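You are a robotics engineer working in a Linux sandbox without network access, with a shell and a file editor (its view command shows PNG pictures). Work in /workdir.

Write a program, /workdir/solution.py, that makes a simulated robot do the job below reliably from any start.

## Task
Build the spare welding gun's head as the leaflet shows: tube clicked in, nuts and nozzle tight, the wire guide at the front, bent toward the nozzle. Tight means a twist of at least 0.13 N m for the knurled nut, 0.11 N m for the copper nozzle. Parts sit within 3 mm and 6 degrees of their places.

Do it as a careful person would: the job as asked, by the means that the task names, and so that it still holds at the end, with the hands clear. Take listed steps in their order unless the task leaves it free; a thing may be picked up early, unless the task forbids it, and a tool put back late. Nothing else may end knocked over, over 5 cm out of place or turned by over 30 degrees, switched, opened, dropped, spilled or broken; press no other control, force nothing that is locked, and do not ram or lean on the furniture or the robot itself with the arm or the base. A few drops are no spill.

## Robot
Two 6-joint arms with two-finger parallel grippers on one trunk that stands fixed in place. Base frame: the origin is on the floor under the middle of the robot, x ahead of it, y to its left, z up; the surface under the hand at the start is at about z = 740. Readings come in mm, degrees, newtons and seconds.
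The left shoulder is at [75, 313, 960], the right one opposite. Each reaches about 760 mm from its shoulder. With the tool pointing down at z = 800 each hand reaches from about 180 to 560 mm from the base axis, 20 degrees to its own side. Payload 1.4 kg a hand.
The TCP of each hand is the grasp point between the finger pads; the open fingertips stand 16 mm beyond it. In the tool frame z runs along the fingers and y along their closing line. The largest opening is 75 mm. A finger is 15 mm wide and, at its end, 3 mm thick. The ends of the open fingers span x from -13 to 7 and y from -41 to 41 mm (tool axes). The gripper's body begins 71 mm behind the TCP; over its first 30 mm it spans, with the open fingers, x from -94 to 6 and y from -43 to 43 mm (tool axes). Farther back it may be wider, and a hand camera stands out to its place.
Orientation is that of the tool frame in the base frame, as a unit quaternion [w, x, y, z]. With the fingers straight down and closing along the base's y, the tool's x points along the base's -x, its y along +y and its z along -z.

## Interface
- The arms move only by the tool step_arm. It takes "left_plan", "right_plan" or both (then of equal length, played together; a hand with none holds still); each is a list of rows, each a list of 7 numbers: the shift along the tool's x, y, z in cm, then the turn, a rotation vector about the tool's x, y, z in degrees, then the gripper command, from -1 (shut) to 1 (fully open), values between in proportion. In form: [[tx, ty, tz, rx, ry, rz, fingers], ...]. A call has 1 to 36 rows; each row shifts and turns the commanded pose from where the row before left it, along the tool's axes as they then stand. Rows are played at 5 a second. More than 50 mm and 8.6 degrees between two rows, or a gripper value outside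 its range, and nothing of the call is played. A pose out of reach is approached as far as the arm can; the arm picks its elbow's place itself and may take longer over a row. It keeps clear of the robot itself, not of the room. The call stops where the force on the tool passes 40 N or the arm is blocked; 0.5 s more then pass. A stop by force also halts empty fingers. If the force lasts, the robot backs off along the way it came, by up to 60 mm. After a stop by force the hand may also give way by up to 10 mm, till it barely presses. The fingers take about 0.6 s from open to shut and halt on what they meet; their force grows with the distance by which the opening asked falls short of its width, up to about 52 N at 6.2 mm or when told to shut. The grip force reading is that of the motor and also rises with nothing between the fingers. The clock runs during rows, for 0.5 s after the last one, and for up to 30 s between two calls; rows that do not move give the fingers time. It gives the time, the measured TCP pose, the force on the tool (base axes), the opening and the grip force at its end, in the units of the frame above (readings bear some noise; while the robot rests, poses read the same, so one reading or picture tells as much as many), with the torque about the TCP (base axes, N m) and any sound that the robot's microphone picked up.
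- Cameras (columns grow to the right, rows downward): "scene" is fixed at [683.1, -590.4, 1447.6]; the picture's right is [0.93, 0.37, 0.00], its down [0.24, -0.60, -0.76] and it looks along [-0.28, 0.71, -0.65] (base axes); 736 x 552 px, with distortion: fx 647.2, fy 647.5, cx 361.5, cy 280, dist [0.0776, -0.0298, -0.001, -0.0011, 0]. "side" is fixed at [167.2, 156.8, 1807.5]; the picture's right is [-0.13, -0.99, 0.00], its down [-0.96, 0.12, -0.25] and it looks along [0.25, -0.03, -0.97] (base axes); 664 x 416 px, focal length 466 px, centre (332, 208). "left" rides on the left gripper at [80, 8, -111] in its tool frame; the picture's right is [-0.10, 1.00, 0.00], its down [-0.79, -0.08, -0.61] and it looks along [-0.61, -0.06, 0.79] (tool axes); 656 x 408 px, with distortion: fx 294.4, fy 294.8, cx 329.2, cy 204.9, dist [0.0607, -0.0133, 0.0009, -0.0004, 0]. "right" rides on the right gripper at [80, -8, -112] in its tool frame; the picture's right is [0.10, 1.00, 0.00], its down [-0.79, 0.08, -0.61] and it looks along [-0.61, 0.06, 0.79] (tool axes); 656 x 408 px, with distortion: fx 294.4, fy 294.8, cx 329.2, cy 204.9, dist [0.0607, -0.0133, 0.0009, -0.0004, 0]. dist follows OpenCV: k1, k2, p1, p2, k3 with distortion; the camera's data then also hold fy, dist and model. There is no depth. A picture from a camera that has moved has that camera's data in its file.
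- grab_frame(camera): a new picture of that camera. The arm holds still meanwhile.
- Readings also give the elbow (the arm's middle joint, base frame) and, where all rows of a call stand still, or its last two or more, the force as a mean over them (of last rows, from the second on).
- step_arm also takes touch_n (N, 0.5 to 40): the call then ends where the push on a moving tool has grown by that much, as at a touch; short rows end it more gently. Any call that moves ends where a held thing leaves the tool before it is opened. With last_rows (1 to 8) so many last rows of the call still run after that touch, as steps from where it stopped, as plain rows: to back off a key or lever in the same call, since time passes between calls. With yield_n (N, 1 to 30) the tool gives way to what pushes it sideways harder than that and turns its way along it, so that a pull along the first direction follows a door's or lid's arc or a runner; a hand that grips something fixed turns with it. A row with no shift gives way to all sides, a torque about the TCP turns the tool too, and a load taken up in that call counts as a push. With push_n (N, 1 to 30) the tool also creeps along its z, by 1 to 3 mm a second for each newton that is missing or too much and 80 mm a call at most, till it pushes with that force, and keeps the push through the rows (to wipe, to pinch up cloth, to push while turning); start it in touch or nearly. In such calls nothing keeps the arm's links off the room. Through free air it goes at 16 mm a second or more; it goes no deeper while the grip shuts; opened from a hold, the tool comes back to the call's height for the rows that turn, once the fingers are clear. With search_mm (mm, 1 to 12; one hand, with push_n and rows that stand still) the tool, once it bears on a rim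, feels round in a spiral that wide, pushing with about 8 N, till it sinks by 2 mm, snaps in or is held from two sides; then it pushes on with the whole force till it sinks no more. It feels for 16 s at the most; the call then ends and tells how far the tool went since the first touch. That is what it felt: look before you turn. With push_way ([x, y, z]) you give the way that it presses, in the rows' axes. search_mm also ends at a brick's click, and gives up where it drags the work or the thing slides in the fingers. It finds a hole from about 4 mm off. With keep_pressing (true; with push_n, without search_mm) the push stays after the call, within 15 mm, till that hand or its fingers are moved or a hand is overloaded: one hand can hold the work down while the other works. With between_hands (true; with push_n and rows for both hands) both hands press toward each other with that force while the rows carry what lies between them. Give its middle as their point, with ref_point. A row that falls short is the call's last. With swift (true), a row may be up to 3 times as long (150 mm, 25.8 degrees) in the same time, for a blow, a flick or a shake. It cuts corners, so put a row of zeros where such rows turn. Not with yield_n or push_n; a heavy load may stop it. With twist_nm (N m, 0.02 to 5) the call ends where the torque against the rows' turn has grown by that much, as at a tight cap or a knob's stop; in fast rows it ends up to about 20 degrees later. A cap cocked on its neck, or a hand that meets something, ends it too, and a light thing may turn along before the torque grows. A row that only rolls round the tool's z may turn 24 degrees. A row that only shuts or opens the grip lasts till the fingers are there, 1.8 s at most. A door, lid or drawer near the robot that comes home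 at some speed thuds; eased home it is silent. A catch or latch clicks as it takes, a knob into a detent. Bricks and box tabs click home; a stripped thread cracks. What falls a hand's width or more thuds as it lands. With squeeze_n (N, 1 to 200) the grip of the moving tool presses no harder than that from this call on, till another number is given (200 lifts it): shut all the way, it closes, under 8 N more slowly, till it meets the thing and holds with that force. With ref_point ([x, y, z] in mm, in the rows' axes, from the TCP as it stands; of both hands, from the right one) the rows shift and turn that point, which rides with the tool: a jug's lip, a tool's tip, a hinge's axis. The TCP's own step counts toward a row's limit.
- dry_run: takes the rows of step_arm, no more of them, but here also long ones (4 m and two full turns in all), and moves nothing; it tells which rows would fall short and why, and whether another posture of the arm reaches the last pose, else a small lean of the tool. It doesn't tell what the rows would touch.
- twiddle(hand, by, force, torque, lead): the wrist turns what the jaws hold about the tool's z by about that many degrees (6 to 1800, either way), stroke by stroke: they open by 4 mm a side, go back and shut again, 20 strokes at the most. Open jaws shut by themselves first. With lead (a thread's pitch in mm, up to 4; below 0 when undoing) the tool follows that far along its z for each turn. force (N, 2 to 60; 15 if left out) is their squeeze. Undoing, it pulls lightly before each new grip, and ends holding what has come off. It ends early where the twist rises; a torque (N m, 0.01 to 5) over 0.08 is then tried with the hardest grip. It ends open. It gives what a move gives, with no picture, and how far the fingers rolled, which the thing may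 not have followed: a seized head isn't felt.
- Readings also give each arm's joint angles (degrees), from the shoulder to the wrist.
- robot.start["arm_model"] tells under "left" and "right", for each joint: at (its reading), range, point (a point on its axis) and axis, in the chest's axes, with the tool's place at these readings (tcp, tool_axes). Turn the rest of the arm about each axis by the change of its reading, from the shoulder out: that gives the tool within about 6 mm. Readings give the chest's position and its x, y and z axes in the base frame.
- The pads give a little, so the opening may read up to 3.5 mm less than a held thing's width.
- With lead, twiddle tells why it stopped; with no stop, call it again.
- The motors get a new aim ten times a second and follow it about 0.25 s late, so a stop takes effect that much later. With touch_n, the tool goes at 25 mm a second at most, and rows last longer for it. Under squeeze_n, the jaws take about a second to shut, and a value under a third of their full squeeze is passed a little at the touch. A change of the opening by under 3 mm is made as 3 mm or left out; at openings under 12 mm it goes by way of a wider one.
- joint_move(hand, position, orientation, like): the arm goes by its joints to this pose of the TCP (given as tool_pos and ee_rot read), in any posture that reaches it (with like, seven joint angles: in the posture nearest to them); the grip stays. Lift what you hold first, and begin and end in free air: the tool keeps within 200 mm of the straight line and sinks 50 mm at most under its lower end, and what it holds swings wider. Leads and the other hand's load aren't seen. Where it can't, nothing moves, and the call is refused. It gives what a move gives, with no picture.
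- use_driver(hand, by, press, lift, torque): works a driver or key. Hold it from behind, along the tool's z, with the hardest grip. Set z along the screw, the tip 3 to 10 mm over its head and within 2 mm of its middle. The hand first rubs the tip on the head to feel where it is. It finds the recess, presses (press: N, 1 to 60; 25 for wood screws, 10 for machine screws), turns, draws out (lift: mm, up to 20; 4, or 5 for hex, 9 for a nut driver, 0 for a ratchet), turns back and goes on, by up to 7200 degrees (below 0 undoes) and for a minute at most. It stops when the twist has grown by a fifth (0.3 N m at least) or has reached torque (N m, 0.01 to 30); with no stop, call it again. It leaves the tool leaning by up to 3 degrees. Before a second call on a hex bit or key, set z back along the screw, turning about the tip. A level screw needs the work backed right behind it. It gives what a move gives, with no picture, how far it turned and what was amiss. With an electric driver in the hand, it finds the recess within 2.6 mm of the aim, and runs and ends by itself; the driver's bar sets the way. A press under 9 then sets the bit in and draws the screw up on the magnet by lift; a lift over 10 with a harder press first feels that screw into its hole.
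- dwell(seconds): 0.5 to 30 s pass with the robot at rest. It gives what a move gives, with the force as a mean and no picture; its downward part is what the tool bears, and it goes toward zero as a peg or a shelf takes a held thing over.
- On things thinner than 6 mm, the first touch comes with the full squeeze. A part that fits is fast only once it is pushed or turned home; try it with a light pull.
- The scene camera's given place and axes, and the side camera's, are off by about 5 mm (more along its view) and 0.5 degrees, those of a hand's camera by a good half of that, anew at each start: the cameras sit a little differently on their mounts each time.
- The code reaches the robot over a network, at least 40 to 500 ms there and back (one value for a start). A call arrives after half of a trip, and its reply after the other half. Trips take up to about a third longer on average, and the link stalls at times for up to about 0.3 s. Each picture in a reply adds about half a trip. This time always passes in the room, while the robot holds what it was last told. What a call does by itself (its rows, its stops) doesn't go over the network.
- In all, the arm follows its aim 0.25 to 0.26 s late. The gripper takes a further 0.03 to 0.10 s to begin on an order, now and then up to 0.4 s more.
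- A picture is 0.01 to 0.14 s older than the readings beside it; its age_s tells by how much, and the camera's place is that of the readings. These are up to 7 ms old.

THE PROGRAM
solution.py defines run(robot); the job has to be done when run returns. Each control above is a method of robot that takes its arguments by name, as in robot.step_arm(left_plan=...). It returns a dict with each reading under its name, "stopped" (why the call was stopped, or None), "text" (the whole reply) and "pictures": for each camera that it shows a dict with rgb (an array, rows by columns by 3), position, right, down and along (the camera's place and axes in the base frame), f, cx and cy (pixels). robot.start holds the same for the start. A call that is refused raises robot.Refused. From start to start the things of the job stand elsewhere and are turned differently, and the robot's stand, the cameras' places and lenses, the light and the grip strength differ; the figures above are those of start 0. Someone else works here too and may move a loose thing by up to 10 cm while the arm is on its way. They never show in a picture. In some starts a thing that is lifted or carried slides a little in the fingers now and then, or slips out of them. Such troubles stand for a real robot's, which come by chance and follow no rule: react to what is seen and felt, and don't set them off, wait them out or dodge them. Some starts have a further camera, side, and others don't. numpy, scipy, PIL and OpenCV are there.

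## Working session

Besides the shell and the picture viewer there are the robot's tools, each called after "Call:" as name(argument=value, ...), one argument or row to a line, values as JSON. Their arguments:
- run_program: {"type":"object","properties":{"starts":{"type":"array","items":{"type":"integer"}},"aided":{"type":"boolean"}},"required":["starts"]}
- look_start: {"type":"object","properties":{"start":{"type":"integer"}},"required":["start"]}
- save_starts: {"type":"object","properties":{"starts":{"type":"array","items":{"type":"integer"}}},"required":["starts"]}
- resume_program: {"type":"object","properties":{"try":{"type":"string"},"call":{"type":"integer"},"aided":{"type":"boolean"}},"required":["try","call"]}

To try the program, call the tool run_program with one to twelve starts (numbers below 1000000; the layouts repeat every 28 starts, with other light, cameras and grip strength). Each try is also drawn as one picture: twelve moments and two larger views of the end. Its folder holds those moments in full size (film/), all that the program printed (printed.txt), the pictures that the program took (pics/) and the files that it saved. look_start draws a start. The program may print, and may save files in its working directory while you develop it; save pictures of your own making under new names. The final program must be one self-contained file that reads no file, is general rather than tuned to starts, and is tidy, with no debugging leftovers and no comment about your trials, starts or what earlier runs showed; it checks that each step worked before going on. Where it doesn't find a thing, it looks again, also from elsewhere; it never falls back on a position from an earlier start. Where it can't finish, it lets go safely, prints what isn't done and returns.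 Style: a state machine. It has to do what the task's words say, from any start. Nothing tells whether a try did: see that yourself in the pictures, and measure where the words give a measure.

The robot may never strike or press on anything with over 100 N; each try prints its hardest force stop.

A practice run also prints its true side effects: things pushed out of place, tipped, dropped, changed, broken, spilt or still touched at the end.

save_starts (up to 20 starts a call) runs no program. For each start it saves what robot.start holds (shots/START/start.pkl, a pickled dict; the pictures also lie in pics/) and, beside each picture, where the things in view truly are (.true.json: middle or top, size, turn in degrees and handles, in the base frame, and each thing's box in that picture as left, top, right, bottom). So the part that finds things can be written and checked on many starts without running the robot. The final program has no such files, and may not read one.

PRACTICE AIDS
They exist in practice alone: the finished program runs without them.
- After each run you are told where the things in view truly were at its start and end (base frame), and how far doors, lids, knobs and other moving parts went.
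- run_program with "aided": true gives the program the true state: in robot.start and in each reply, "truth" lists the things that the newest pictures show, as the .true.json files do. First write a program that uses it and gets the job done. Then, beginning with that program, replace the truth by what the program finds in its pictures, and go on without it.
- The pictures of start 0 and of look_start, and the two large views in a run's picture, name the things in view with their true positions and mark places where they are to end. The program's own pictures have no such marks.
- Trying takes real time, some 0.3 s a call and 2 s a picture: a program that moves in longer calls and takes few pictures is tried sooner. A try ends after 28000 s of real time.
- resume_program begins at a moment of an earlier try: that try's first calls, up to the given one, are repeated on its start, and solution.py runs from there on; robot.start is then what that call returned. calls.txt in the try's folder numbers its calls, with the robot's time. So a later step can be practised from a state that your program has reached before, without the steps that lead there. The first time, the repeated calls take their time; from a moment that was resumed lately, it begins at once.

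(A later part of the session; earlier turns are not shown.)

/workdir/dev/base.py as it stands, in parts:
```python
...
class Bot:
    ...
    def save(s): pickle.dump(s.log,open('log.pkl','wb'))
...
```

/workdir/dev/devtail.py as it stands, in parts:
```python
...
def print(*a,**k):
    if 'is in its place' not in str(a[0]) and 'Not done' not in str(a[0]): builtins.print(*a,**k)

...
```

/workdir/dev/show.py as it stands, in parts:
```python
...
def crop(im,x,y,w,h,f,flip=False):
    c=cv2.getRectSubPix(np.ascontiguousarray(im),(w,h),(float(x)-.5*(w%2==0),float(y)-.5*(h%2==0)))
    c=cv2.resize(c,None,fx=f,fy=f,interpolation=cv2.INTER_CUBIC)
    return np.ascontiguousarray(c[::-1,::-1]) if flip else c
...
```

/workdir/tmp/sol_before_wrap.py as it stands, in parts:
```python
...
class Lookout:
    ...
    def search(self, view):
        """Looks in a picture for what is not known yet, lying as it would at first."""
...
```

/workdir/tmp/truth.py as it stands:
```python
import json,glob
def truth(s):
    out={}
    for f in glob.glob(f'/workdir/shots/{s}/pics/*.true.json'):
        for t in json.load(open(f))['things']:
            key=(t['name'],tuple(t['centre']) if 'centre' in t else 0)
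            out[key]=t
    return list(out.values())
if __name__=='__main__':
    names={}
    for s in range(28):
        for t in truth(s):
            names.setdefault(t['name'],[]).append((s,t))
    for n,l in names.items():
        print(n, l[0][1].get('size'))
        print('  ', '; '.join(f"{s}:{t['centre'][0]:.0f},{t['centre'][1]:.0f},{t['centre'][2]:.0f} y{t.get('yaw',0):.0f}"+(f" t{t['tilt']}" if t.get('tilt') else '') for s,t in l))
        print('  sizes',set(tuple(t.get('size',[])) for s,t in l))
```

```bash
cd /workdir/dev; head -12 lib.py; (timeout 500 python mock.py 2 3 5 > ../tmp/mk_a.txt 2>&1 &) ; timeout 500 python mock.py 6 7 8; sleep 5; cat ../tmp/mk_a.txt
```

```text
import glob,sys,pickle,time,os
_src=''.join(open(f).read() for f in sorted(glob.glob('/workdir/src/*.py')))
open('/workdir/tmp/all.py','w').write(_src)
exec(compile(_src,'/workdir/tmp/all.py','exec'))
sys.path[:0]=['/workdir/tmp','/workdir/dev']
from truth import truth
from show import load,tile,crop,plot
np.set_printoptions(precision=2,suppress=True,linewidth=200)
def start(s): return pickle.load(open(f'/workdir/shots/{s}/start.pkl','rb'))
def overlay(pic,items,f=3,box=None,pad=12):
    P=[pic.edge_model(sh,M)[0] for sh,M in items]; A=np.vstack(P)
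    if box is None:
6 ['[247] Trouble in fit: the wire guide has gone beside its socket.', '[258] Trouble in fit: the wire guide has gone beside its socket.', '[282] Trouble in fit: the wire guide has gone beside its socket.', '[293] Trouble in fit: the wire guide has gone beside its socket.', '[317] Trouble in fit: the wire guide has gone beside its socket.', '[328] Trouble in fit: the wire guide has gone beside its socket.', '[352] Trouble in fit: the wire guide has gone beside its socket.', '[363] Trouble in fit: the wire guide has gone beside its socket.', '[387] Trouble in fit: the wire guide has gone beside its socket.', '[398] Trouble in fit: the wire guide has gone beside its socket.', '[422] Trouble in fit: the wire guide has gone beside its socket.', '[433] Trouble in fit: the wire guide has gone beside its socket.', '[457] Trouble in fit: the wire guide has gone beside its socket.', 'end: calls 463 t=871.6999999999981 real=140 todo 1']
7 ['[722] Trouble in fit: the wire guide has gone beside its socket.', '[733] Trouble in fit: the wire guide has gone beside its socket.', '[757] Trouble in fit: the wire guide has gone beside its socket.', '[768] Trouble in fit: the wire guide has gone beside its socket.', '[792] Trouble in fit: the wire guide has gone beside its socket.', '[803] Trouble in fit: the wire guide has gone beside its socket.', '[827] Trouble in fit: the wire guide has gone beside its socket.', '[838] Trouble in fit: the wire guide has gone beside its socket.', '[862] Trouble in fit: the wire guide has gone beside its socket.', '[873] Trouble in fit: the wire guide has gone beside its socket.', '[897] Trouble in fit: the wire guide has gone beside its socket.', '[908] Trouble in fit: the wire guide has gone beside its socket.', '[932] Trouble in fit: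 the wire guide has gone beside its socket.', 'end: calls 938 t=877.2999999999981 real=290 todo 1']
8 ['[1182] Trouble in fit: the wire guide has gone beside its socket.', '[1193] Trouble in fit: the wire guide has gone beside its socket.', '[1217] Trouble in fit: the wire guide has gone beside its socket.', '[1228] Trouble in fit: the wire guide has gone beside its socket.', '[1252] Trouble in fit: the wire guide has gone beside its socket.', '[1263] Trouble in fit: the wire guide has gone beside its socket.', '[1287] Trouble in fit: the wire guide has gone beside its socket.', '[1298] Trouble in fit: the wire guide has gone beside its socket.', '[1322] Trouble in fit: the wire guide has gone beside its socket.', '[1333] Trouble in fit: the wire guide has gone beside its socket.', '[1357] Trouble in fit: the wire guide has gone beside its socket.', '[1368] Trouble in fit: the wire guide has gone beside its socket.', '[1392] Trouble in fit: the wire guide has gone beside its socket.', 'end: calls 1398 t=865.7999999999984 real=384 todo 1']
2 ['[244] Trouble in fit: the wire guide has gone beside its socket.', '[255] Trouble in fit: the wire guide has gone beside its socket.', '[280] Trouble in fit: the wire guide has gone beside its socket.', '[291] Trouble in fit: the wire guide has gone beside its socket.', '[315] Trouble in fit: the wire guide has gone beside its socket.', '[326] Trouble in fit: the wire guide has gone beside its socket.', '[350] Trouble in fit: the wire guide has gone beside its socket.', '[361] Trouble in fit: the wire guide has gone beside its socket.', '[385] Trouble in fit: the wire guide has gone beside its socket.', '[396] Trouble in fit: the wire guide has gone beside its socket.', '[420] Trouble in fit: the wire guide has gone beside its socket.',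 '[431] Trouble in fit: the wire guide has gone beside its socket.', '[455] Trouble in fit: the wire guide has gone beside its socket.', 'end: calls 461 t=855.6999999999986 real=116 todo 1']
3 ['[705] Trouble in fit: the wire guide has gone beside its socket.', '[716] Trouble in fit: the wire guide has gone beside its socket.', '[740] Trouble in fit: the wire guide has gone beside its socket.', '[751] Trouble in fit: the wire guide has gone beside its socket.', '[775] Trouble in fit: the wire guide has gone beside its socket.', '[786] Trouble in fit: the wire guide has gone beside its socket.', '[810] Trouble in fit: the wire guide has gone beside its socket.', '[821] Trouble in fit: the wire guide has gone beside its socket.', '[845] Trouble in fit: the wire guide has gone beside its socket.', '[856] Trouble in fit: the wire guide has gone beside its socket.', '[880] Trouble in fit: the wire guide has gone beside its socket.', '[891] Trouble in fit: the wire guide has gone beside its socket.', '[916] Trouble in fit: the wire guide has gone beside its socket.', 'end: calls 922 t=868.6999999999985 real=219 todo 1']
5 ['[1165] Trouble in fit: the wire guide has gone beside its socket.', '[1176] Trouble in fit: the wire guide has gone beside its socket.', '[1200] Trouble in fit: the wire guide has gone beside its socket.', '[1211] Trouble in fit: the wire guide has gone beside its socket.', '[1235] Trouble in fit: the wire guide has gone beside its socket.', '[1246] Trouble in fit: the wire guide has gone beside its socket.', '[1270] Trouble in fit: the wire guide has gone beside its socket.', '[1281] Trouble in fit: the wire guide has gone beside its socket.', '[1305] Trouble in fit: the wire guide has gone beside its socket.', '[1316] Trouble in fit: the wire guide has gone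 beside its socket.', '[1340] Trouble in fit: the wire guide has gone beside its socket.', '[1351] Trouble in fit: the wire guide has gone beside its socket.', '[1375] Trouble in fit: the wire guide has gone beside its socket.', 'end: calls 1381 t=874.2999999999981 real=335 todo 1']
```

Call:
run_program(
  starts=[142,143,145,146,147,148,149,150,152,153,154,155],
)

```text
start 142: the program ran to its end; ended at 1212 s after 565 calls; force stops 0; side effects: none; picture: runs/052_start142/film.png
truly, at the start (base frame, mm): collimator lens middle [597.0, 242.0, 746.0], turned -99.0 degrees; focus lens middle [413.0, 352.0, 746.0], turned -126.0 degrees; seal frame middle [384.0, 52.0, 744.0], turned -17.0 degrees; cover glass middle [604.0, 412.0, 746.0], turned -39.0 degrees; front plate middle [443.0, 186.0, 752.0], turned 17.0 degrees; guide arm middle [610.0, -74.0, 746.0], turned -4.0 degrees; wire guide middle [561.0, -182.0, 800.0], turned -90.0 degrees; knurled nut middle [405.0, 112.0, 750.0], turned -115.0 degrees; knurled nut middle [357.0, -43.0, 750.0], turned 37.0 degrees; scale tube middle [483.0, -182.0, 783.0], turned -90.0 degrees; copper nozzle middle [377.0, -142.0, 758.0], turned -87.0 degrees
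truly, at the end (base frame, mm): collimator lens middle [498.0, 67.0, 828.0], turned 90.0 degrees; focus lens middle [498.0, 67.0, 840.0], turned -90.0 degrees; seal frame middle [498.0, 68.0, 850.0], turned -90.0 degrees; cover glass middle [498.0, 68.0, 861.0], turned -90.0 degrees; front plate middle [498.0, 67.0, 879.0], turned 90.0 degrees; guide arm middle [482.0, 67.0, 885.0], turned -90.0 degrees; wire guide middle [469.0, 67.0, 925.0], turned -90.0 degrees; knurled nut middle [498.0, 42.0, 889.0], turned 95.0 degrees; knurled nut middle [498.0, 94.0, 889.0], turned -48.0 degrees; scale tube middle [498.0, 67.0, 908.0], turned -152.0 degrees; copper nozzle middle [498.0, 67.0, 954.0], turned -58.0 degrees; blue work t-shirt middle [496.0, -559.0, 777.0], its own corners (two of the hem, then the upper outer ends) [[397.0, -599.0, 742.0], [490.0, -525.0, 743.0], [405.0, -445.0, 741.0], [448.0, -615.0, 741.0]], the middle of its top edge [603.0, -456.0, 742.0], 14% lying open
The collimator lens is in its place.
Trouble: the focus lens is not where it was.
The focus lens is in its place.
The seal frame is in its place.
The cover glass is in its place.
The front plate is in its place.
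The knurled nut is in its place.
The knurled nut is in its place.
The scale tube is in its place.
The guide arm is in its place.
The copper nozzle is in its place.
The wire guide is in its place.

start 143: the program ran to its end; ended at 1263 s after 577 calls; force stops 0; side effects: none; picture: runs/052_start143/film.png
truly, at the start (base frame, mm): collimator lens middle [618.0, 73.0, 746.0], turned 21.0 degrees; focus lens middle [477.0, 316.0, 746.0], turned -155.0 degrees; seal frame middle [366.0, 237.0, 744.0], turned -48.0 degrees; cover glass middle [569.0, 288.0, 746.0], turned -80.0 degrees; front plate middle [542.0, 188.0, 752.0], turned -142.0 degrees; guide arm middle [370.0, -335.0, 746.0], turned -24.0 degrees; wire guide middle [561.0, -232.0, 800.0], turned -90.0 degrees; knurled nut middle [461.0, 181.0, 750.0], turned -27.0 degrees; knurled nut middle [379.0, 61.0, 750.0], turned -77.0 degrees; scale tube middle [483.0, -232.0, 783.0], turned -90.0 degrees; copper nozzle middle [321.0, -225.0, 758.0], turned -104.0 degrees
truly, at the end (base frame, mm): collimator lens middle [498.0, 18.0, 828.0], turned -90.0 degrees; focus lens middle [498.0, 18.0, 840.0], turned 91.0 degrees; seal frame middle [498.0, 18.0, 850.0], turned -90.0 degrees; cover glass middle [498.0, 17.0, 861.0], turned -90.0 degrees; front plate middle [498.0, 17.0, 879.0], turned 90.0 degrees; guide arm middle [482.0, 17.0, 885.0], turned -90.0 degrees; wire guide middle [469.0, 17.0, 925.0], turned -90.0 degrees; knurled nut middle [498.0, -8.0, 889.0], turned -175.0 degrees; knurled nut middle [498.0, 44.0, 889.0], turned -58.0 degrees; scale tube middle [498.0, 17.0, 908.0], turned -153.0 degrees; copper nozzle middle [498.0, 17.0, 954.0], turned -107.0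 degrees; blue work t-shirt middle [496.0, -609.0, 777.0], its own corners (two of the hem, then the upper outer ends) [[397.0, -649.0, 742.0], [490.0, -575.0, 743.0], [405.0, -495.0, 741.0], [448.0, -665.0, 741.0]], the middle of its top edge [603.0, -506.0, 742.0], 14% lying open
The collimator lens is in its place.
The focus lens is in its place.
The seal frame is in its place.
The cover glass is in its place.
The front plate is in its place.
The knurled nut is in its place.
The knurled nut is in its place.
The scale tube is in its place.
The guide arm is in its place.
The copper nozzle is in its place.
The wire guide is in its place.

start 145: the program ran to its end; ended at 1543 s after 672 calls; force stops 0; side effects: none; picture: runs/052_start145/film.png
truly, at the start (base frame, mm): collimator lens middle [394.0, 271.0, 746.0], turned 42.0 degrees; focus lens middle [529.0, 127.0, 746.0], turned -175.0 degrees; seal frame middle [455.0, 168.0, 744.0], turned -88.0 degrees; cover glass middle [633.0, 105.0, 746.0], turned 79.0 degrees; front plate middle [651.0, 200.0, 752.0], turned -21.0 degrees; guide arm middle [399.0, 34.0, 746.0], turned 51.0 degrees; wire guide middle [561.0, -332.0, 800.0], turned -90.0 degrees; knurled nut middle [314.0, -47.0, 750.0], turned -62.0 degrees; knurled nut middle [370.0, -36.0, 750.0], turned 99.0 degrees; scale tube middle [483.0, -332.0, 783.0], turned -90.0 degrees; copper nozzle middle [417.0, -204.0, 749.0], turned 41.0 degrees
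truly, at the end (base frame, mm): collimator lens middle [498.0, -82.0, 828.0], turned 90.0 degrees; focus lens middle [498.0, -83.0, 840.0], turned -90.0 degrees; seal frame middle [498.0, -83.0, 850.0], turned -90.0 degrees; cover glass middle [498.0, -83.0, 861.0], turned 90.0 degrees; front plate middle [498.0, -83.0, 879.0], turned -90.0 degrees; guide arm middle [482.0, -83.0, 885.0], turned -90.0 degrees; wire guide middle [470.0, -83.0, 925.0], turned -89.0 degrees; knurled nut middle [498.0, -56.0, 889.0], turned -142.0 degrees; knurled nut middle [498.0, -108.0, 889.0], turned 25.0 degrees; scale tube middle [498.0, -83.0, 908.0], turned -138.0 degrees; copper nozzle middle [498.0, -83.0, 954.0], turned 66.0 degrees
The collimator lens is in its place.
The focus lens is in its place.
The seal frame is in its place.
The cover glass is in its place.
The front plate is in its place.
The knurled nut is in its place.
The knurled nut is in its place.
The scale tube is in its place.
Trouble: the guide arm does not go onto the boss.
The guide arm is in its place.
The copper nozzle is in its place.
The wire guide is in its place.

start 146: the program ran to its end; ended at 1540 s after 653 calls; force stops 0; side effects: none; picture: runs/052_start146/film.png
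truly, at the start (base frame, mm): collimator lens middle [602.0, -122.0, 746.0], turned 162.0 degrees; focus lens middle [355.0, 195.0, 746.0], turned 116.0 degrees; seal frame middle [314.0, 16.0, 744.0], turned -25.0 degrees; cover glass middle [474.0, 311.0, 746.0], turned -89.0 degrees; front plate middle [626.0, 99.0, 752.0], turned 6.0 degrees; guide arm middle [321.0, -99.0, 746.0], turned -142.0 degrees; wire guide middle [561.0, -232.0, 800.0], turned -90.0 degrees; knurled nut middle [430.0, 136.0, 750.0], turned -108.0 degrees; knurled nut middle [429.0, -108.0, 750.0], turned -109.0 degrees; scale tube middle [483.0, -232.0, 783.0], turned -90.0 degrees; copper nozzle middle [425.0, -168.0, 758.0], turned -64.0 degrees
truly, at the end (base frame, mm): collimator lens middle [498.0, 17.0, 828.0], turned -90.0 degrees; focus lens middle [498.0, 17.0, 840.0], turned -90.0 degrees; seal frame middle [498.0, 17.0, 850.0], turned -90.0 degrees; cover glass middle [498.0, 18.0, 861.0], turned 90.0 degrees; front plate middle [498.0, 17.0, 879.0], turned -90.0 degrees; guide arm middle [482.0, 18.0, 885.0], turned -90.0 degrees; wire guide middle [469.0, 17.0, 924.0], turned -90.0 degrees; knurled nut middle [498.0, -8.0, 889.0], turned -108.0 degrees; knurled nut middle [498.0, 44.0, 889.0], turned -154.0 degrees; scale tube middle [498.0, 17.0, 908.0], turned -7.0 degrees; copper nozzle middle [498.0, 17.0, 954.0], turned 20.0 degrees; blue work t-shirt middle [496.0, -609.0, 777.0], its own corners (two of the hem, then the upper outer ends) [[397.0, -649.0, 742.0], [490.0, -575.0, 743.0], [405.0, -495.0, 741.0], [448.0, -665.0, 741.0]], the middle of its top edge [603.0, -506.0, 742.0], 14% lying open
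The collimator lens is in its place.
The focus lens is in its place.
The seal frame is in its place.
The cover glass is in its place.
The front plate is in its place.
The knurled nut is in its place.
The knurled nut is in its place.
The scale tube is in its place.
The guide arm is in its place.
The copper nozzle is in its place.
The wire guide is in its place.

start 147: the program ran to its end; ended at 1334 s after 613 calls; force stops 0; side effects: none; picture: runs/052_start147/film.png
truly, at the start (base frame, mm): collimator lens middle [615.0, 180.0, 746.0], turned -116.0 degrees; focus lens middle [342.0, 289.0, 746.0], turned -87.0 degrees; seal frame middle [390.0, 138.0, 744.0], turned 148.0 degrees; cover glass middle [430.0, 304.0, 746.0], turned -2.0 degrees; front plate middle [513.0, 165.0, 752.0], turned 0.0 degrees; guide arm middle [561.0, -68.0, 746.0], turned -108.0 degrees; wire guide middle [561.0, -232.0, 800.0], turned -90.0 degrees; knurled nut middle [319.0, 46.0, 750.0], turned 136.0 degrees; knurled nut middle [400.0, 68.0, 750.0], turned 78.0 degrees; scale tube middle [483.0, -232.0, 783.0], turned -90.0 degrees; copper nozzle middle [296.0, -119.0, 749.0], turned 54.0 degrees
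truly, at the end (base frame, mm): collimator lens middle [498.0, 17.0, 828.0], turned 90.0 degrees; focus lens middle [498.0, 17.0, 840.0], turned -90.0 degrees; seal frame middle [498.0, 18.0, 850.0], turned 90.0 degrees; cover glass middle [498.0, 17.0, 861.0], turned -91.0 degrees; front plate middle [498.0, 17.0, 879.0], turned -90.0 degrees; guide arm middle [482.0, 17.0, 885.0], turned -90.0 degrees; wire guide middle [470.0, 17.0, 925.0], turned -91.0 degrees; knurled nut middle [498.0, 44.0, 889.0], turned 168.0 degrees; knurled nut middle [498.0, -8.0, 889.0], turned 37.0 degrees; scale tube middle [498.0, 17.0, 908.0], turned -14.0 degrees; copper nozzle middle [498.0, 17.0, 954.0], turned 170.0 degrees; blue work t-shirt middle [496.0, -609.0, 777.0], its own corners (two of the hem, then the upper outer ends) [[397.0, -649.0, 742.0], [490.0, -575.0, 743.0], [405.0, -495.0, 741.0], [448.0, -665.0, 741.0]], the middle of its top edge [603.0, -506.0, 742.0], 14% lying open
The collimator lens is in its place.
The focus lens is in its place.
The seal frame is in its place.
The cover glass is in its place.
The front plate is in its place.
The knurled nut is in its place.
The knurled nut is in its place.
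The scale tube is in its place.
The guide arm is in its place.
The copper nozzle is in its place.
The wire guide is in its place.

start 148: the program ran to its end; ended at 1496 s after 602 calls; force stops 0; side effects: none; picture: runs/052_start148/film.png
truly, at the start (base frame, mm): collimator lens middle [442.0, 168.0, 746.0], turned -125.0 degrees; focus lens middle [305.0, 93.0, 746.0], turned -108.0 degrees; seal frame middle [683.0, 335.0, 744.0], turned 171.0 degrees; cover glass middle [504.0, 329.0, 746.0], turned -178.0 degrees; front plate middle [562.0, 233.0, 752.0], turned 60.0 degrees; guide arm middle [622.0, 0.0, 746.0], turned -118.0 degrees; wire guide middle [561.0, -182.0, 800.0], turned -90.0 degrees; knurled nut middle [288.0, 17.0, 750.0], turned 101.0 degrees; knurled nut middle [416.0, -53.0, 750.0], turned 146.0 degrees; scale tube middle [483.0, -182.0, 783.0], turned -90.0 degrees; copper nozzle middle [377.0, -139.0, 758.0], turned -85.0 degrees; blue work t-shirt middle [496.0, -559.0, 777.0], its own corners (two of the hem, then the upper outer ends) [[397.0, -599.0, 742.0], [490.0, -525.0, 743.0], [405.0, -445.0, 741.0], [448.0, -615.0, 741.0]], the middle of its top edge [603.0, -456.0, 742.0], 14% lying open
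truly, at the end (base frame, mm): collimator lens middle [498.0, 67.0, 828.0], turned -90.0 degrees; focus lens middle [498.0, 67.0, 840.0], turned 90.0 degrees; seal frame middle [498.0, 67.0, 850.0], turned 90.0 degrees; cover glass middle [498.0, 67.0, 861.0], turned 90.0 degrees; front plate middle [498.0, 67.0, 879.0], turned -90.0 degrees; guide arm middle [482.0, 67.0, 885.0], turned -90.0 degrees; wire guide middle [470.0, 67.0, 925.0], turned -90.0 degrees; knurled nut middle [498.0, 94.0, 889.0], turned -74.0 degrees; knurled nut middle [498.0, 42.0, 889.0], turned 4.0 degrees; scale tube middle [498.0, 67.0, 908.0], turned -154.0 degrees; copper nozzle middle [498.0, 67.0, 954.0], turned -56.0 degrees; blue work t-shirt middle [496.0, -559.0, 777.0], its own corners (two of the hem, then the upper outer ends) [[397.0, -599.0, 742.0], [490.0, -525.0, 743.0], [405.0, -445.0, 741.0], [448.0, -615.0, 741.0]], the middle of its top edge [603.0, -456.0, 742.0], 14% lying open
The collimator lens is in its place.
The focus lens is in its place.
The seal frame is in its place.
The cover glass is in its place.
The front plate is in its place.
The knurled nut is in its place.
Trouble: the knurled nut is not where it was.
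The knurled nut is in its place.
Trouble: the scale tube cannot be brought over its place.
The scale tube is in its place.
The guide arm is in its place.
The copper nozzle is in its place.
The wire guide is in its place.

start 149: the program ran to its end; ended at 1279 s after 558 calls; force stops 0; side effects: none; picture: runs/052_start149/film.png
truly, at the start (base frame, mm): collimator lens middle [442.0, 306.0, 746.0], turned -104.0 degrees; focus lens middle [327.0, -54.0, 746.0], turned 52.0 degrees; seal frame middle [502.0, 104.0, 744.0], turned -160.0 degrees; cover glass middle [316.0, 125.0, 746.0], turned -42.0 degrees; front plate middle [339.0, 247.0, 752.0], turned 53.0 degrees; guide arm middle [412.0, -457.0, 746.0], turned 104.0 degrees; wire guide middle [561.0, -332.0, 800.0], turned -90.0 degrees; knurled nut middle [393.0, -43.0, 750.0], turned -77.0 degrees; knurled nut middle [426.0, -163.0, 750.0], turned 62.0 degrees; scale tube middle [483.0, -332.0, 783.0], turned -90.0 degrees; copper nozzle middle [373.0, -228.0, 758.0], turned -89.0 degrees; blue work t-shirt middle [496.0, -709.0, 777.0], its own corners (two of the hem, then the upper outer ends) [[397.0, -749.0, 742.0], [490.0, -675.0, 743.0], [405.0, -595.0, 741.0], [448.0, -765.0, 741.0]], the middle of its top edge [603.0, -606.0, 742.0], 14% lying open
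truly, at the end (base frame, mm): collimator lens middle [498.0, -83.0, 828.0], turned 90.0 degrees; focus lens middle [498.0, -83.0, 840.0], turned -90.0 degrees; seal frame middle [498.0, -82.0, 850.0], turned -90.0 degrees; cover glass middle [498.0, -82.0, 861.0], turned -90.0 degrees; front plate middle [498.0, -83.0, 879.0], turned 90.0 degrees; guide arm middle [482.0, -83.0, 885.0], turned -90.0 degrees; wire guide middle [469.0, -84.0, 924.0], turned -90.0 degrees; knurled nut middle [498.0, -108.0, 889.0], turned -1.0 degrees; knurled nut middle [498.0, -56.0, 889.0], turned 162.0 degrees; scale tube middle [498.0, -83.0, 908.0], turned -21.0 degrees; copper nozzle middle [498.0, -83.0, 954.0], turned -9.0 degrees
Trouble: the collimator lens slipped out of the fingers.
The collimator lens is in its place.
The focus lens is in its place.
The seal frame is in its place.
The cover glass is in its place.
The front plate is in its place.
The knurled nut is in its place.
The knurled nut is in its place.
The scale tube is in its place.
The guide arm is in its place.
The copper nozzle is in its place.
The wire guide is in its place.

start 150: the program ran to its end; ended at 1306 s after 616 calls; force stops 0; side effects: none; picture: runs/052_start150/film.png
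truly, at the start (base frame, mm): collimator lens middle [516.0, 269.0, 746.0], turned 110.0 degrees; focus lens middle [384.0, 312.0, 746.0], turned -18.0 degrees; seal frame middle [625.0, 103.0, 744.0], turned 173.0 degrees; cover glass middle [621.0, 2.0, 746.0], turned -44.0 degrees; front plate middle [343.0, 154.0, 752.0], turned 16.0 degrees; guide arm middle [673.0, -136.0, 746.0], turned 69.0 degrees; wire guide middle [561.0, -232.0, 800.0], turned -90.0 degrees; knurled nut middle [475.0, 122.0, 750.0], turned -111.0 degrees; knurled nut middle [386.0, 37.0, 750.0], turned 8.0 degrees; scale tube middle [483.0, -232.0, 783.0], turned -90.0 degrees; copper nozzle middle [343.0, -119.0, 749.0], turned 83.0 degrees; blue work t-shirt middle [496.0, -609.0, 777.0], its own corners (two of the hem, then the upper outer ends) [[397.0, -649.0, 742.0], [490.0, -575.0, 743.0], [405.0, -495.0, 741.0], [448.0, -665.0, 741.0]], the middle of its top edge [603.0, -506.0, 742.0], 14% lying open
truly, at the end (base frame, mm): collimator lens middle [498.0, 17.0, 828.0], turned 90.0 degrees; focus lens middle [498.0, 18.0, 840.0], turned 90.0 degrees; seal frame middle [498.0, 18.0, 850.0], turned 90.0 degrees; cover glass middle [498.0, 18.0, 861.0], turned -90.0 degrees; front plate middle [498.0, 17.0, 879.0], turned 90.0 degrees; guide arm middle [482.0, 17.0, 885.0], turned -90.0 degrees; wire guide middle [470.0, 17.0, 925.0], turned -91.0 degrees; knurled nut middle [498.0, -8.0, 889.0], turned -107.0 degrees; knurled nut middle [498.0, 44.0, 889.0], turned -119.0 degrees; scale tube middle [498.0, 17.0, 908.0], turned -146.0 degrees; copper nozzle middle [498.0, 17.0, 954.0], turned 169.0 degrees; blue work t-shirt middle [496.0, -609.0, 777.0], its own corners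 (two of the hem, then the upper outer ends) [[397.0, -649.0, 742.0], [490.0, -575.0, 743.0], [405.0, -495.0, 741.0], [448.0, -665.0, 741.0]], the middle of its top edge [603.0, -506.0, 742.0], 14% lying open
The collimator lens is in its place.
The focus lens is in its place.
The seal frame is in its place.
The cover glass is in its place.
The front plate is in its place.
The knurled nut is in its place.
The knurled nut is in its place.
The scale tube is in its place.
The guide arm is in its place.
The copper nozzle is in its place.
The wire guide is in its place.

start 152: the program ran to its end; ended at 1295 s after 578 calls; force stops 0; side effects: none; picture: runs/052_start152/film.png
truly, at the start (base frame, mm): collimator lens middle [577.0, 136.0, 746.0], turned -144.0 degrees; focus lens middle [387.0, 244.0, 746.0], turned -97.0 degrees; seal frame middle [702.0, 242.0, 744.0], turned -140.0 degrees; cover glass middle [408.0, 331.0, 746.0], turned -174.0 degrees; front plate middle [472.0, 177.0, 752.0], turned 67.0 degrees; guide arm middle [338.0, -54.0, 746.0], turned 13.0 degrees; wire guide middle [561.0, -232.0, 800.0], turned -90.0 degrees; knurled nut middle [408.0, 62.0, 750.0], turned 138.0 degrees; knurled nut middle [320.0, 43.0, 750.0], turned 22.0 degrees; scale tube middle [483.0, -232.0, 783.0], turned -90.0 degrees; copper nozzle middle [391.0, -286.0, 749.0], turned 175.0 degrees
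truly, at the end (base frame, mm): collimator lens middle [498.0, 18.0, 828.0], turned 90.0 degrees; focus lens middle [498.0, 18.0, 840.0], turned -90.0 degrees; seal frame middle [498.0, 18.0, 850.0], turned 90.0 degrees; cover glass middle [498.0, 17.0, 861.0], turned 90.0 degrees; front plate middle [498.0, 18.0, 879.0], turned -90.0 degrees; guide arm middle [482.0, 17.0, 885.0], turned -90.0 degrees; wire guide middle [469.0, 17.0, 925.0], turned -90.0 degrees; knurled nut middle [498.0, -8.0, 889.0], turned 102.0 degrees; knurled nut middle [498.0, 44.0, 889.0], turned 57.0 degrees; scale tube middle [498.0, 18.0, 908.0], turned -22.0 degrees; copper nozzle middle [498.0, 18.0, 954.0], turned 100.0 degrees; blue work t-shirt middle [496.0, -609.0, 777.0], its own corners (two of the hem, then the upper outer ends) [[397.0, -649.0, 742.0], [490.0, -575.0, 743.0], [405.0, -495.0, 741.0], [448.0, -665.0, 741.0]], the middle of its top edge [603.0, -506.0, 742.0], 14% lying open
The collimator lens is in its place.
The focus lens is in its place.
The seal frame is in its place.
The cover glass is in its place.
The front plate is in its place.
The knurled nut is in its place.
Trouble: the knurled nut is not where it was.
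The knurled nut is in its place.
The scale tube is in its place.
The guide arm is in its place.
The copper nozzle is in its place.
The wire guide is in its place.

start 153: the program ran to its end; ended at 1468 s after 617 calls; force stops 0; side effects: none; picture: runs/052_start153/film.png
truly, at the start (base frame, mm): collimator lens middle [627.0, 89.0, 746.0], turned -2.0 degrees; focus lens middle [485.0, 181.0, 746.0], turned -35.0 degrees; seal frame middle [629.0, -122.0, 744.0], turned -62.0 degrees; cover glass middle [442.0, 296.0, 746.0], turned -54.0 degrees; front plate middle [375.0, 396.0, 752.0], turned 105.0 degrees; guide arm middle [439.0, -304.0, 746.0], turned -33.0 degrees; wire guide middle [561.0, -232.0, 800.0], turned -90.0 degrees; knurled nut middle [312.0, 48.0, 750.0], turned -92.0 degrees; knurled nut middle [349.0, -3.0, 750.0], turned 141.0 degrees; scale tube middle [483.0, -232.0, 783.0], turned -90.0 degrees; copper nozzle middle [420.0, -180.0, 758.0], turned -112.0 degrees
truly, at the end (base frame, mm): collimator lens middle [498.0, 17.0, 828.0], turned -90.0 degrees; focus lens middle [498.0, 17.0, 840.0], turned -90.0 degrees; seal frame middle [498.0, 18.0, 850.0], turned 90.0 degrees; cover glass middle [498.0, 18.0, 861.0], turned 90.0 degrees; front plate middle [498.0, 17.0, 879.0], turned -90.0 degrees; guide arm middle [482.0, 17.0, 885.0], turned -90.0 degrees; wire guide middle [470.0, 17.0, 925.0], turned -90.0 degrees; knurled nut middle [498.0, -8.0, 889.0], turned 164.0 degrees; knurled nut middle [498.0, 44.0, 889.0], turned -173.0 degrees; scale tube middle [498.0, 17.0, 908.0], turned -154.0 degrees; copper nozzle middle [498.0, 17.0, 954.0], turned -25.0 degrees; blue work t-shirt middle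 [496.0, -609.0, 777.0], its own corners (two of the hem, then the upper outer ends) [[397.0, -649.0, 742.0], [490.0, -575.0, 743.0], [405.0, -495.0, 741.0], [448.0, -665.0, 741.0]], the middle of its top edge [603.0, -506.0, 742.0], 14% lying open
The collimator lens is in its place.
The focus lens is in its place.
The seal frame is in its place.
The cover glass is in its place.
The front plate is in its place.
The knurled nut is in its place.
The knurled nut is in its place.
The scale tube is in its place.
The guide arm is in its place.
The copper nozzle is in its place.
The wire guide is in its place.

start 154: the program ran to its end; ended at 1383 s after 554 calls; force stops 0; side effects: none; picture: runs/052_start154/film.png
truly, at the start (base frame, mm): collimator lens middle [397.0, -111.0, 746.0], turned -1.0 degrees; focus lens middle [591.0, 60.0, 746.0], turned -155.0 degrees; seal frame middle [619.0, -79.0, 744.0], turned 155.0 degrees; cover glass middle [485.0, 61.0, 746.0], turned -47.0 degrees; front plate middle [525.0, 230.0, 752.0], turned 168.0 degrees; guide arm middle [439.0, -186.0, 746.0], turned -116.0 degrees; wire guide middle [561.0, -332.0, 800.0], turned -90.0 degrees; knurled nut middle [373.0, 48.0, 750.0], turned 120.0 degrees; knurled nut middle [347.0, -61.0, 750.0], turned -91.0 degrees; scale tube middle [483.0, -332.0, 783.0], turned -90.0 degrees; copper nozzle middle [410.0, -246.0, 758.0], turned -96.0 degrees; blue work t-shirt middle [496.0, -709.0, 777.0], its own corners (two of the hem, then the upper outer ends) [[397.0, -749.0, 742.0], [490.0, -675.0, 743.0], [405.0, -595.0, 741.0], [448.0, -765.0, 741.0]], the middle of its top edge [603.0, -606.0, 742.0], 14% lying open
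truly, at the end (base frame, mm): collimator lens middle [498.0, -82.0, 828.0], turned 90.0 degrees; focus lens middle [498.0, -82.0, 840.0], turned -90.0 degrees; seal frame middle [498.0, -82.0, 850.0], turned 90.0 degrees; cover glass middle [498.0, -82.0, 861.0], turned 90.0 degrees; front plate middle [498.0, -83.0, 879.0], turned 90.0 degrees; guide arm middle [482.0, -83.0, 885.0], turned -90.0 degrees; wire guide middle [470.0, -84.0, 925.0], turned -89.0 degrees; knurled nut middle [498.0, -108.0, 889.0], turned 148.0 degrees; knurled nut middle [498.0, -56.0, 889.0], turned -14.0 degrees; scale tube middle [498.0, -83.0, 908.0], turned 14.0 degrees; copper nozzle middle [498.0, -83.0, 954.0], turned -6.0 degrees; blue work t-shirt middle [496.0, -709.0, 777.0], its own corners (two of the hem, then the upper outer ends) [[397.0, -749.0, 742.0], [490.0, -675.0, 743.0], [405.0, -595.0, 741.0], [448.0, -765.0, 741.0]], the middle of its top edge [603.0, -606.0, 742.0], 14% lying open
The collimator lens is in its place.
The focus lens is in its place.
The seal frame is in its place.
The cover glass is in its place.
The front plate is in its place.
The knurled nut is in its place.
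The knurled nut is in its place.
The scale tube is in its place.
The guide arm is in its place.
The copper nozzle is in its place.
The wire guide is in its place.

start 155: the program ran to its end; ended at 1394 s after 606 calls; force stops 0; side effects: none; picture: runs/052_start155/film.png
truly, at the start (base frame, mm): collimator lens middle [614.0, 137.0, 746.0], turned 175.0 degrees; focus lens middle [416.0, 412.0, 746.0], turned 67.0 degrees; seal frame middle [393.0, 197.0, 744.0], turned -130.0 degrees; cover glass middle [518.0, 264.0, 746.0], turned 67.0 degrees; front plate middle [574.0, -5.0, 752.0], turned -36.0 degrees; guide arm middle [448.0, -243.0, 746.0], turned 145.0 degrees; wire guide middle [561.0, -132.0, 800.0], turned -90.0 degrees; knurled nut middle [305.0, 71.0, 750.0], turned -107.0 degrees; knurled nut middle [347.0, -4.0, 750.0], turned -134.0 degrees; scale tube middle [483.0, -132.0, 783.0], turned -90.0 degrees; copper nozzle middle [346.0, -96.0, 758.0], turned -64.0 degrees; blue work t-shirt middle [496.0, -509.0, 777.0], its own corners (two of the hem, then the upper outer ends) [[397.0, -549.0, 742.0], [490.0, -475.0, 743.0], [405.0, -395.0, 741.0], [448.0, -565.0, 741.0]], the middle of its top edge [603.0, -406.0, 742.0], 14% lying open
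truly, at the end (base frame, mm): collimator lens middle [498.0, 117.0, 828.0], turned 90.0 degrees; focus lens middle [499.0, 117.0, 840.0], turned 90.0 degrees; seal frame middle [498.0, 117.0, 850.0], turned -90.0 degrees; cover glass middle [498.0, 117.0, 861.0], turned 90.0 degrees; front plate middle [498.0, 117.0, 879.0], turned -90.0 degrees; guide arm middle [482.0, 117.0, 885.0], turned -90.0 degrees; wire guide middle [469.0, 117.0, 924.0], turned -90.0 degrees; knurled nut middle [498.0, 92.0, 889.0], turned -78.0 degrees; knurled nut middle [498.0, 144.0, 889.0], turned -121.0 degrees; scale tube middle [498.0, 117.0, 908.0], turned -116.0 degrees; copper nozzle middle [498.0, 117.0, 954.0], turned -57.0 degrees; blue work t-shirt middle [496.0, -509.0, 777.0], its own corners (two of the hem, then the upper outer ends) [[397.0, -549.0, 742.0], [490.0, -475.0, 743.0], [405.0, -395.0, 741.0], [448.0, -565.0, 741.0]], the middle of its top edge [603.0, -406.0, 742.0], 14% lying open
The collimator lens is in its place.
The focus lens is in its place.
The seal frame is in its place.
The cover glass is in its place.
The front plate is in its place.
The knurled nut is in its place.
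The knurled nut is in its place.
The scale tube is in its place.
The guide arm is in its place.
The copper nozzle is in its place.
The wire guide is in its place.
```

```bash
cd /workdir; ls runs/052_start149; head -5 runs/052_start149/calls.txt | cut -c1-300; grep -n -i "twist" runs/052_start149/calls.txt | cut -c1-260 | head -50
```

```text
calls.txt
film
film.png
pics
printed.txt
solution.py
1 3.1 s step_arm
2 6.0 s step_arm
3 6.1 s grab_frame
4 11.1 s step_arm
5 11.2 s grab_frame
```

View /workdir/runs/052_start149/film.png

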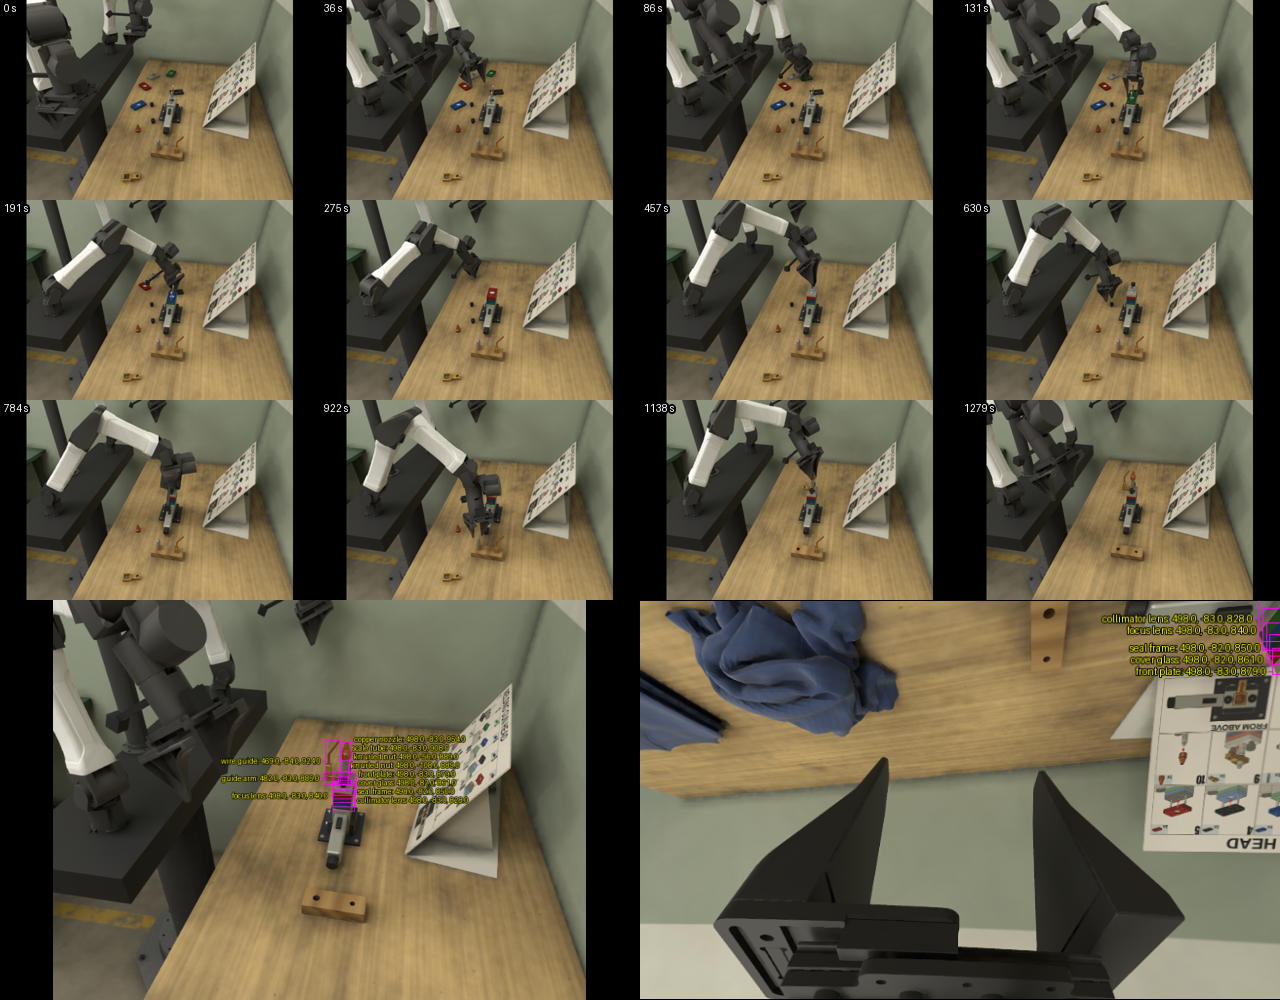

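```bash
cd /workdir; awk '{$1="";$2="";$3=""; print}' runs/052_start149/calls.txt | sort | uniq -c | sort -rn | head; ls runs/052_start149/film | head -30; ls runs/052_start149/pics | tail -8; cmp solution.py runs/052_start149/solution.py && echo same; python - <<'E'
import pickle,glob,re,numpy as np
# torque readings at the proving strokes in the logged run before (same screwing code)
for d in sorted(glob.glob('/workdir/runs/051_start*')):
    L=[l for l in open(d+'/trace.txt') if ' stroke 0.2 ' in l or ' stroke 0.15' in l or ' stroke 0.13' in l]
    print(d[-3:],' | '.join(re.sub(r'.*stroke ([0-9.]{3,4})\d* -> (\S+) (\S+).* M (\S+).*',r'\1:\2° \3 M\4',l.strip()) for l in L))
E
```

```text
    450    step_arm
    107    grab_frame
      1    joint_move
00_0s.png
01_36s.png
02_86s.png
03_131s.png
04_191s.png
05_275s.png
06_457s.png
07_630s.png
08_784s.png
09_922s.png
10_1138s.png
11_1279s.png
599_right.json
599_right.png
601_right.json
601_right.png
603_right.json
603_right.png
616_right.json
616_right.png
same
104 0.2:14° True M-0.07 | 0.15:1° True M-0.14 | 0.2:13° True M-0.05 | 0.15:2° True M-0.05 | 0.2:22° True M0.01 | 0.13:2° True M-0.13
105 0.2:28° True M-0.09 | 0.15:0° True M-0.04 | 0.2:17° True M-0.09 | 0.15:1° True M-0.1 | 0.2:38° True M-0.09 | 0.13:1° True M-0.05
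106 0.2:25° True M-0.06 | 0.15:1° True M-0.02 | 0.2:15° True M-0.03 | 0.15:7° True M-0.1 | 0.2:25° True M-0.12 | 0.13:1° True M-0.04
107 0.2:20° True M-0.08 | 0.15:1° True M-0.07 | 0.2:19° True M-0.04 | 0.15:1° True M-0.07 | 0.2:23° True M-0.09 | 0.13:0° True M-0.1
108 0.2:24° True M-0.11 | 0.15:1° True M-0.19 | 0.2:18° True M-0.07 | 0.15:1° True M-0.08 | 0.2:15° True M-0.04 | 0.13:13° True M-0.07
109 0.2:23° True M-0.06 | 0.15:1° True M-0.08 | 0.2:16° True M-0.07 | 0.15:1° True M-0.03 | 0.2:21° True M-0.07 | 0.13:1° True M-0.09
110 0.2:18° True M-0.1 | 0.15:1° True M-0.17 | 0.2:14° True M-0.03 | 0.15:3° True M-0.18 | 0.2:18° True M-0.02 | 0.13:3° True M-0.09
111 0.2:21° True M-0.06 | 0.15:5° True M-0.19 | 0.2:21° True M-0.11 | 0.15:2° True M-0.13 | 0.2:47° True M-0.1 | 0.13:1° True M-0.12
112 0.2:38° True M-0.05 | 0.15:6° True M-0.07 | 0.2:26° True M-0.13 | 0.15:1° True M-0.15 | 0.2:48° True M-0.09 | 0.13:2° True M-0.11
113 0.2:25° True M-0.05 | 0.15:1° True M-0.11 | 0.2:17° True M-0.03 | 0.15:1° True M-0.08 | 0.2:38° True M-0.1 | 0.13:1° True M0.02
116 0.2:17° True M-0.12 | 0.15:3° True M-0.18 | 0.2:18° True M-0.05 | 0.15:1° True M-0.13 | 0.2:25° True M-0.06 | 0.13:2° True M-0.07
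123 0.2:20° True M-0.11 | 0.15:3° True M-0.09 | 0.2:16° True M-0.02 | 0.15:2° True M-0.09 | 0.2:40° True M-0.12 | 0.13:2° True M-0.09
```

View /workdir/runs/052_start148/film.png

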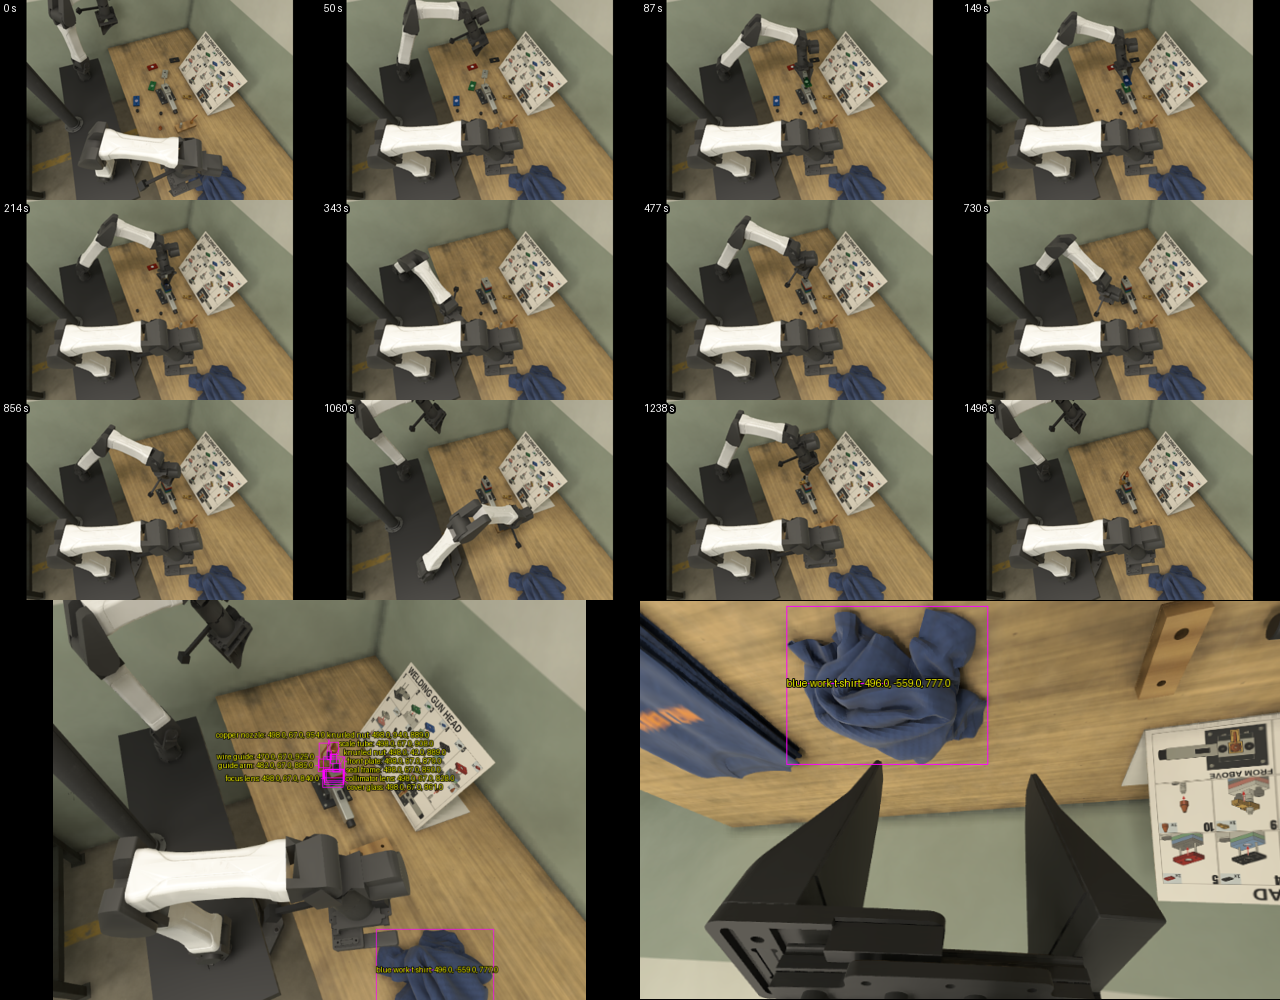

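View /workdir/runs/052_start145/film.png

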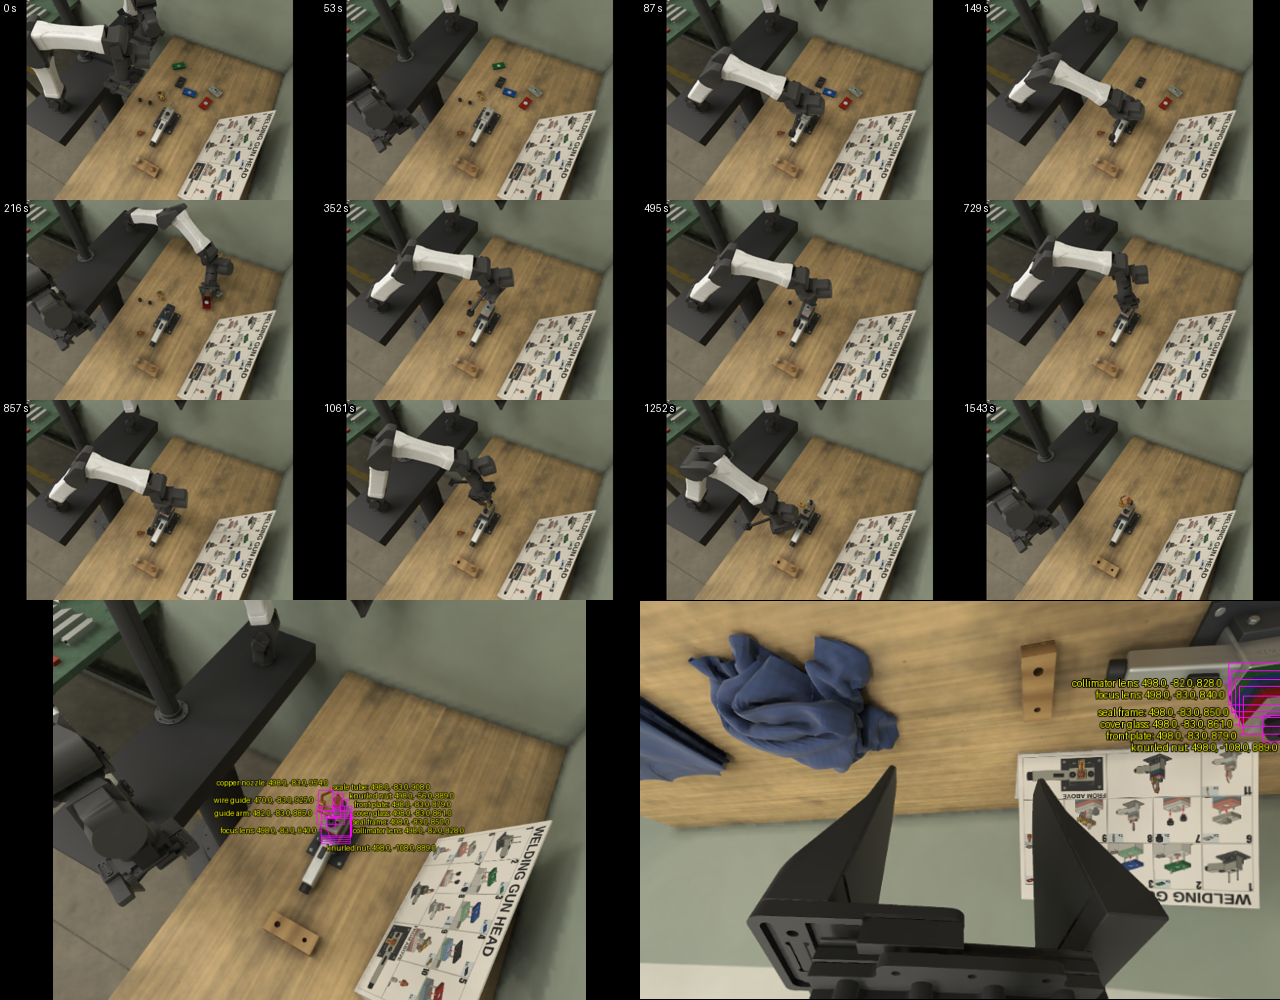

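```bash
cd /workdir; cat > dev/lastpics.py <<'E'
import glob,sys,re,json,numpy as np,cv2
from PIL import Image,ImageDraw
T=[]
for d in sorted(glob.glob(f'/workdir/runs/{sys.argv[1]}_start*')):
    P=sorted(glob.glob(d+'/pics/*.png'),key=lambda p:int(re.search(r'/(\d+)_[a-z]+\.png',p)[1]))
    P=[p for p in P if 'left' in p or 'right' in p]
    T.append((d[-3:],P[-3:]))
print(T[0])
W=Image.new('RGB',(4*400,3*330))
for i,(n,P) in enumerate(T):
    im=Image.open(P[int(sys.argv[2])]).convert('RGB').crop((208,0,448,198)).rotate(180).resize((400,330),Image.LANCZOS)
    ImageDraw.Draw(im).text((4,4),n,fill='yellow'); W.paste(im,(i%4*400,i//4*330))
W.save('/workdir/tmp/last.png')
E
python dev/lastpics.py 052 -2
```

```text
('142', ['/workdir/runs/052_start142/pics/605_right.png', '/workdir/runs/052_start142/pics/607_right.png', '/workdir/runs/052_start142/pics/622_right.png'])
```

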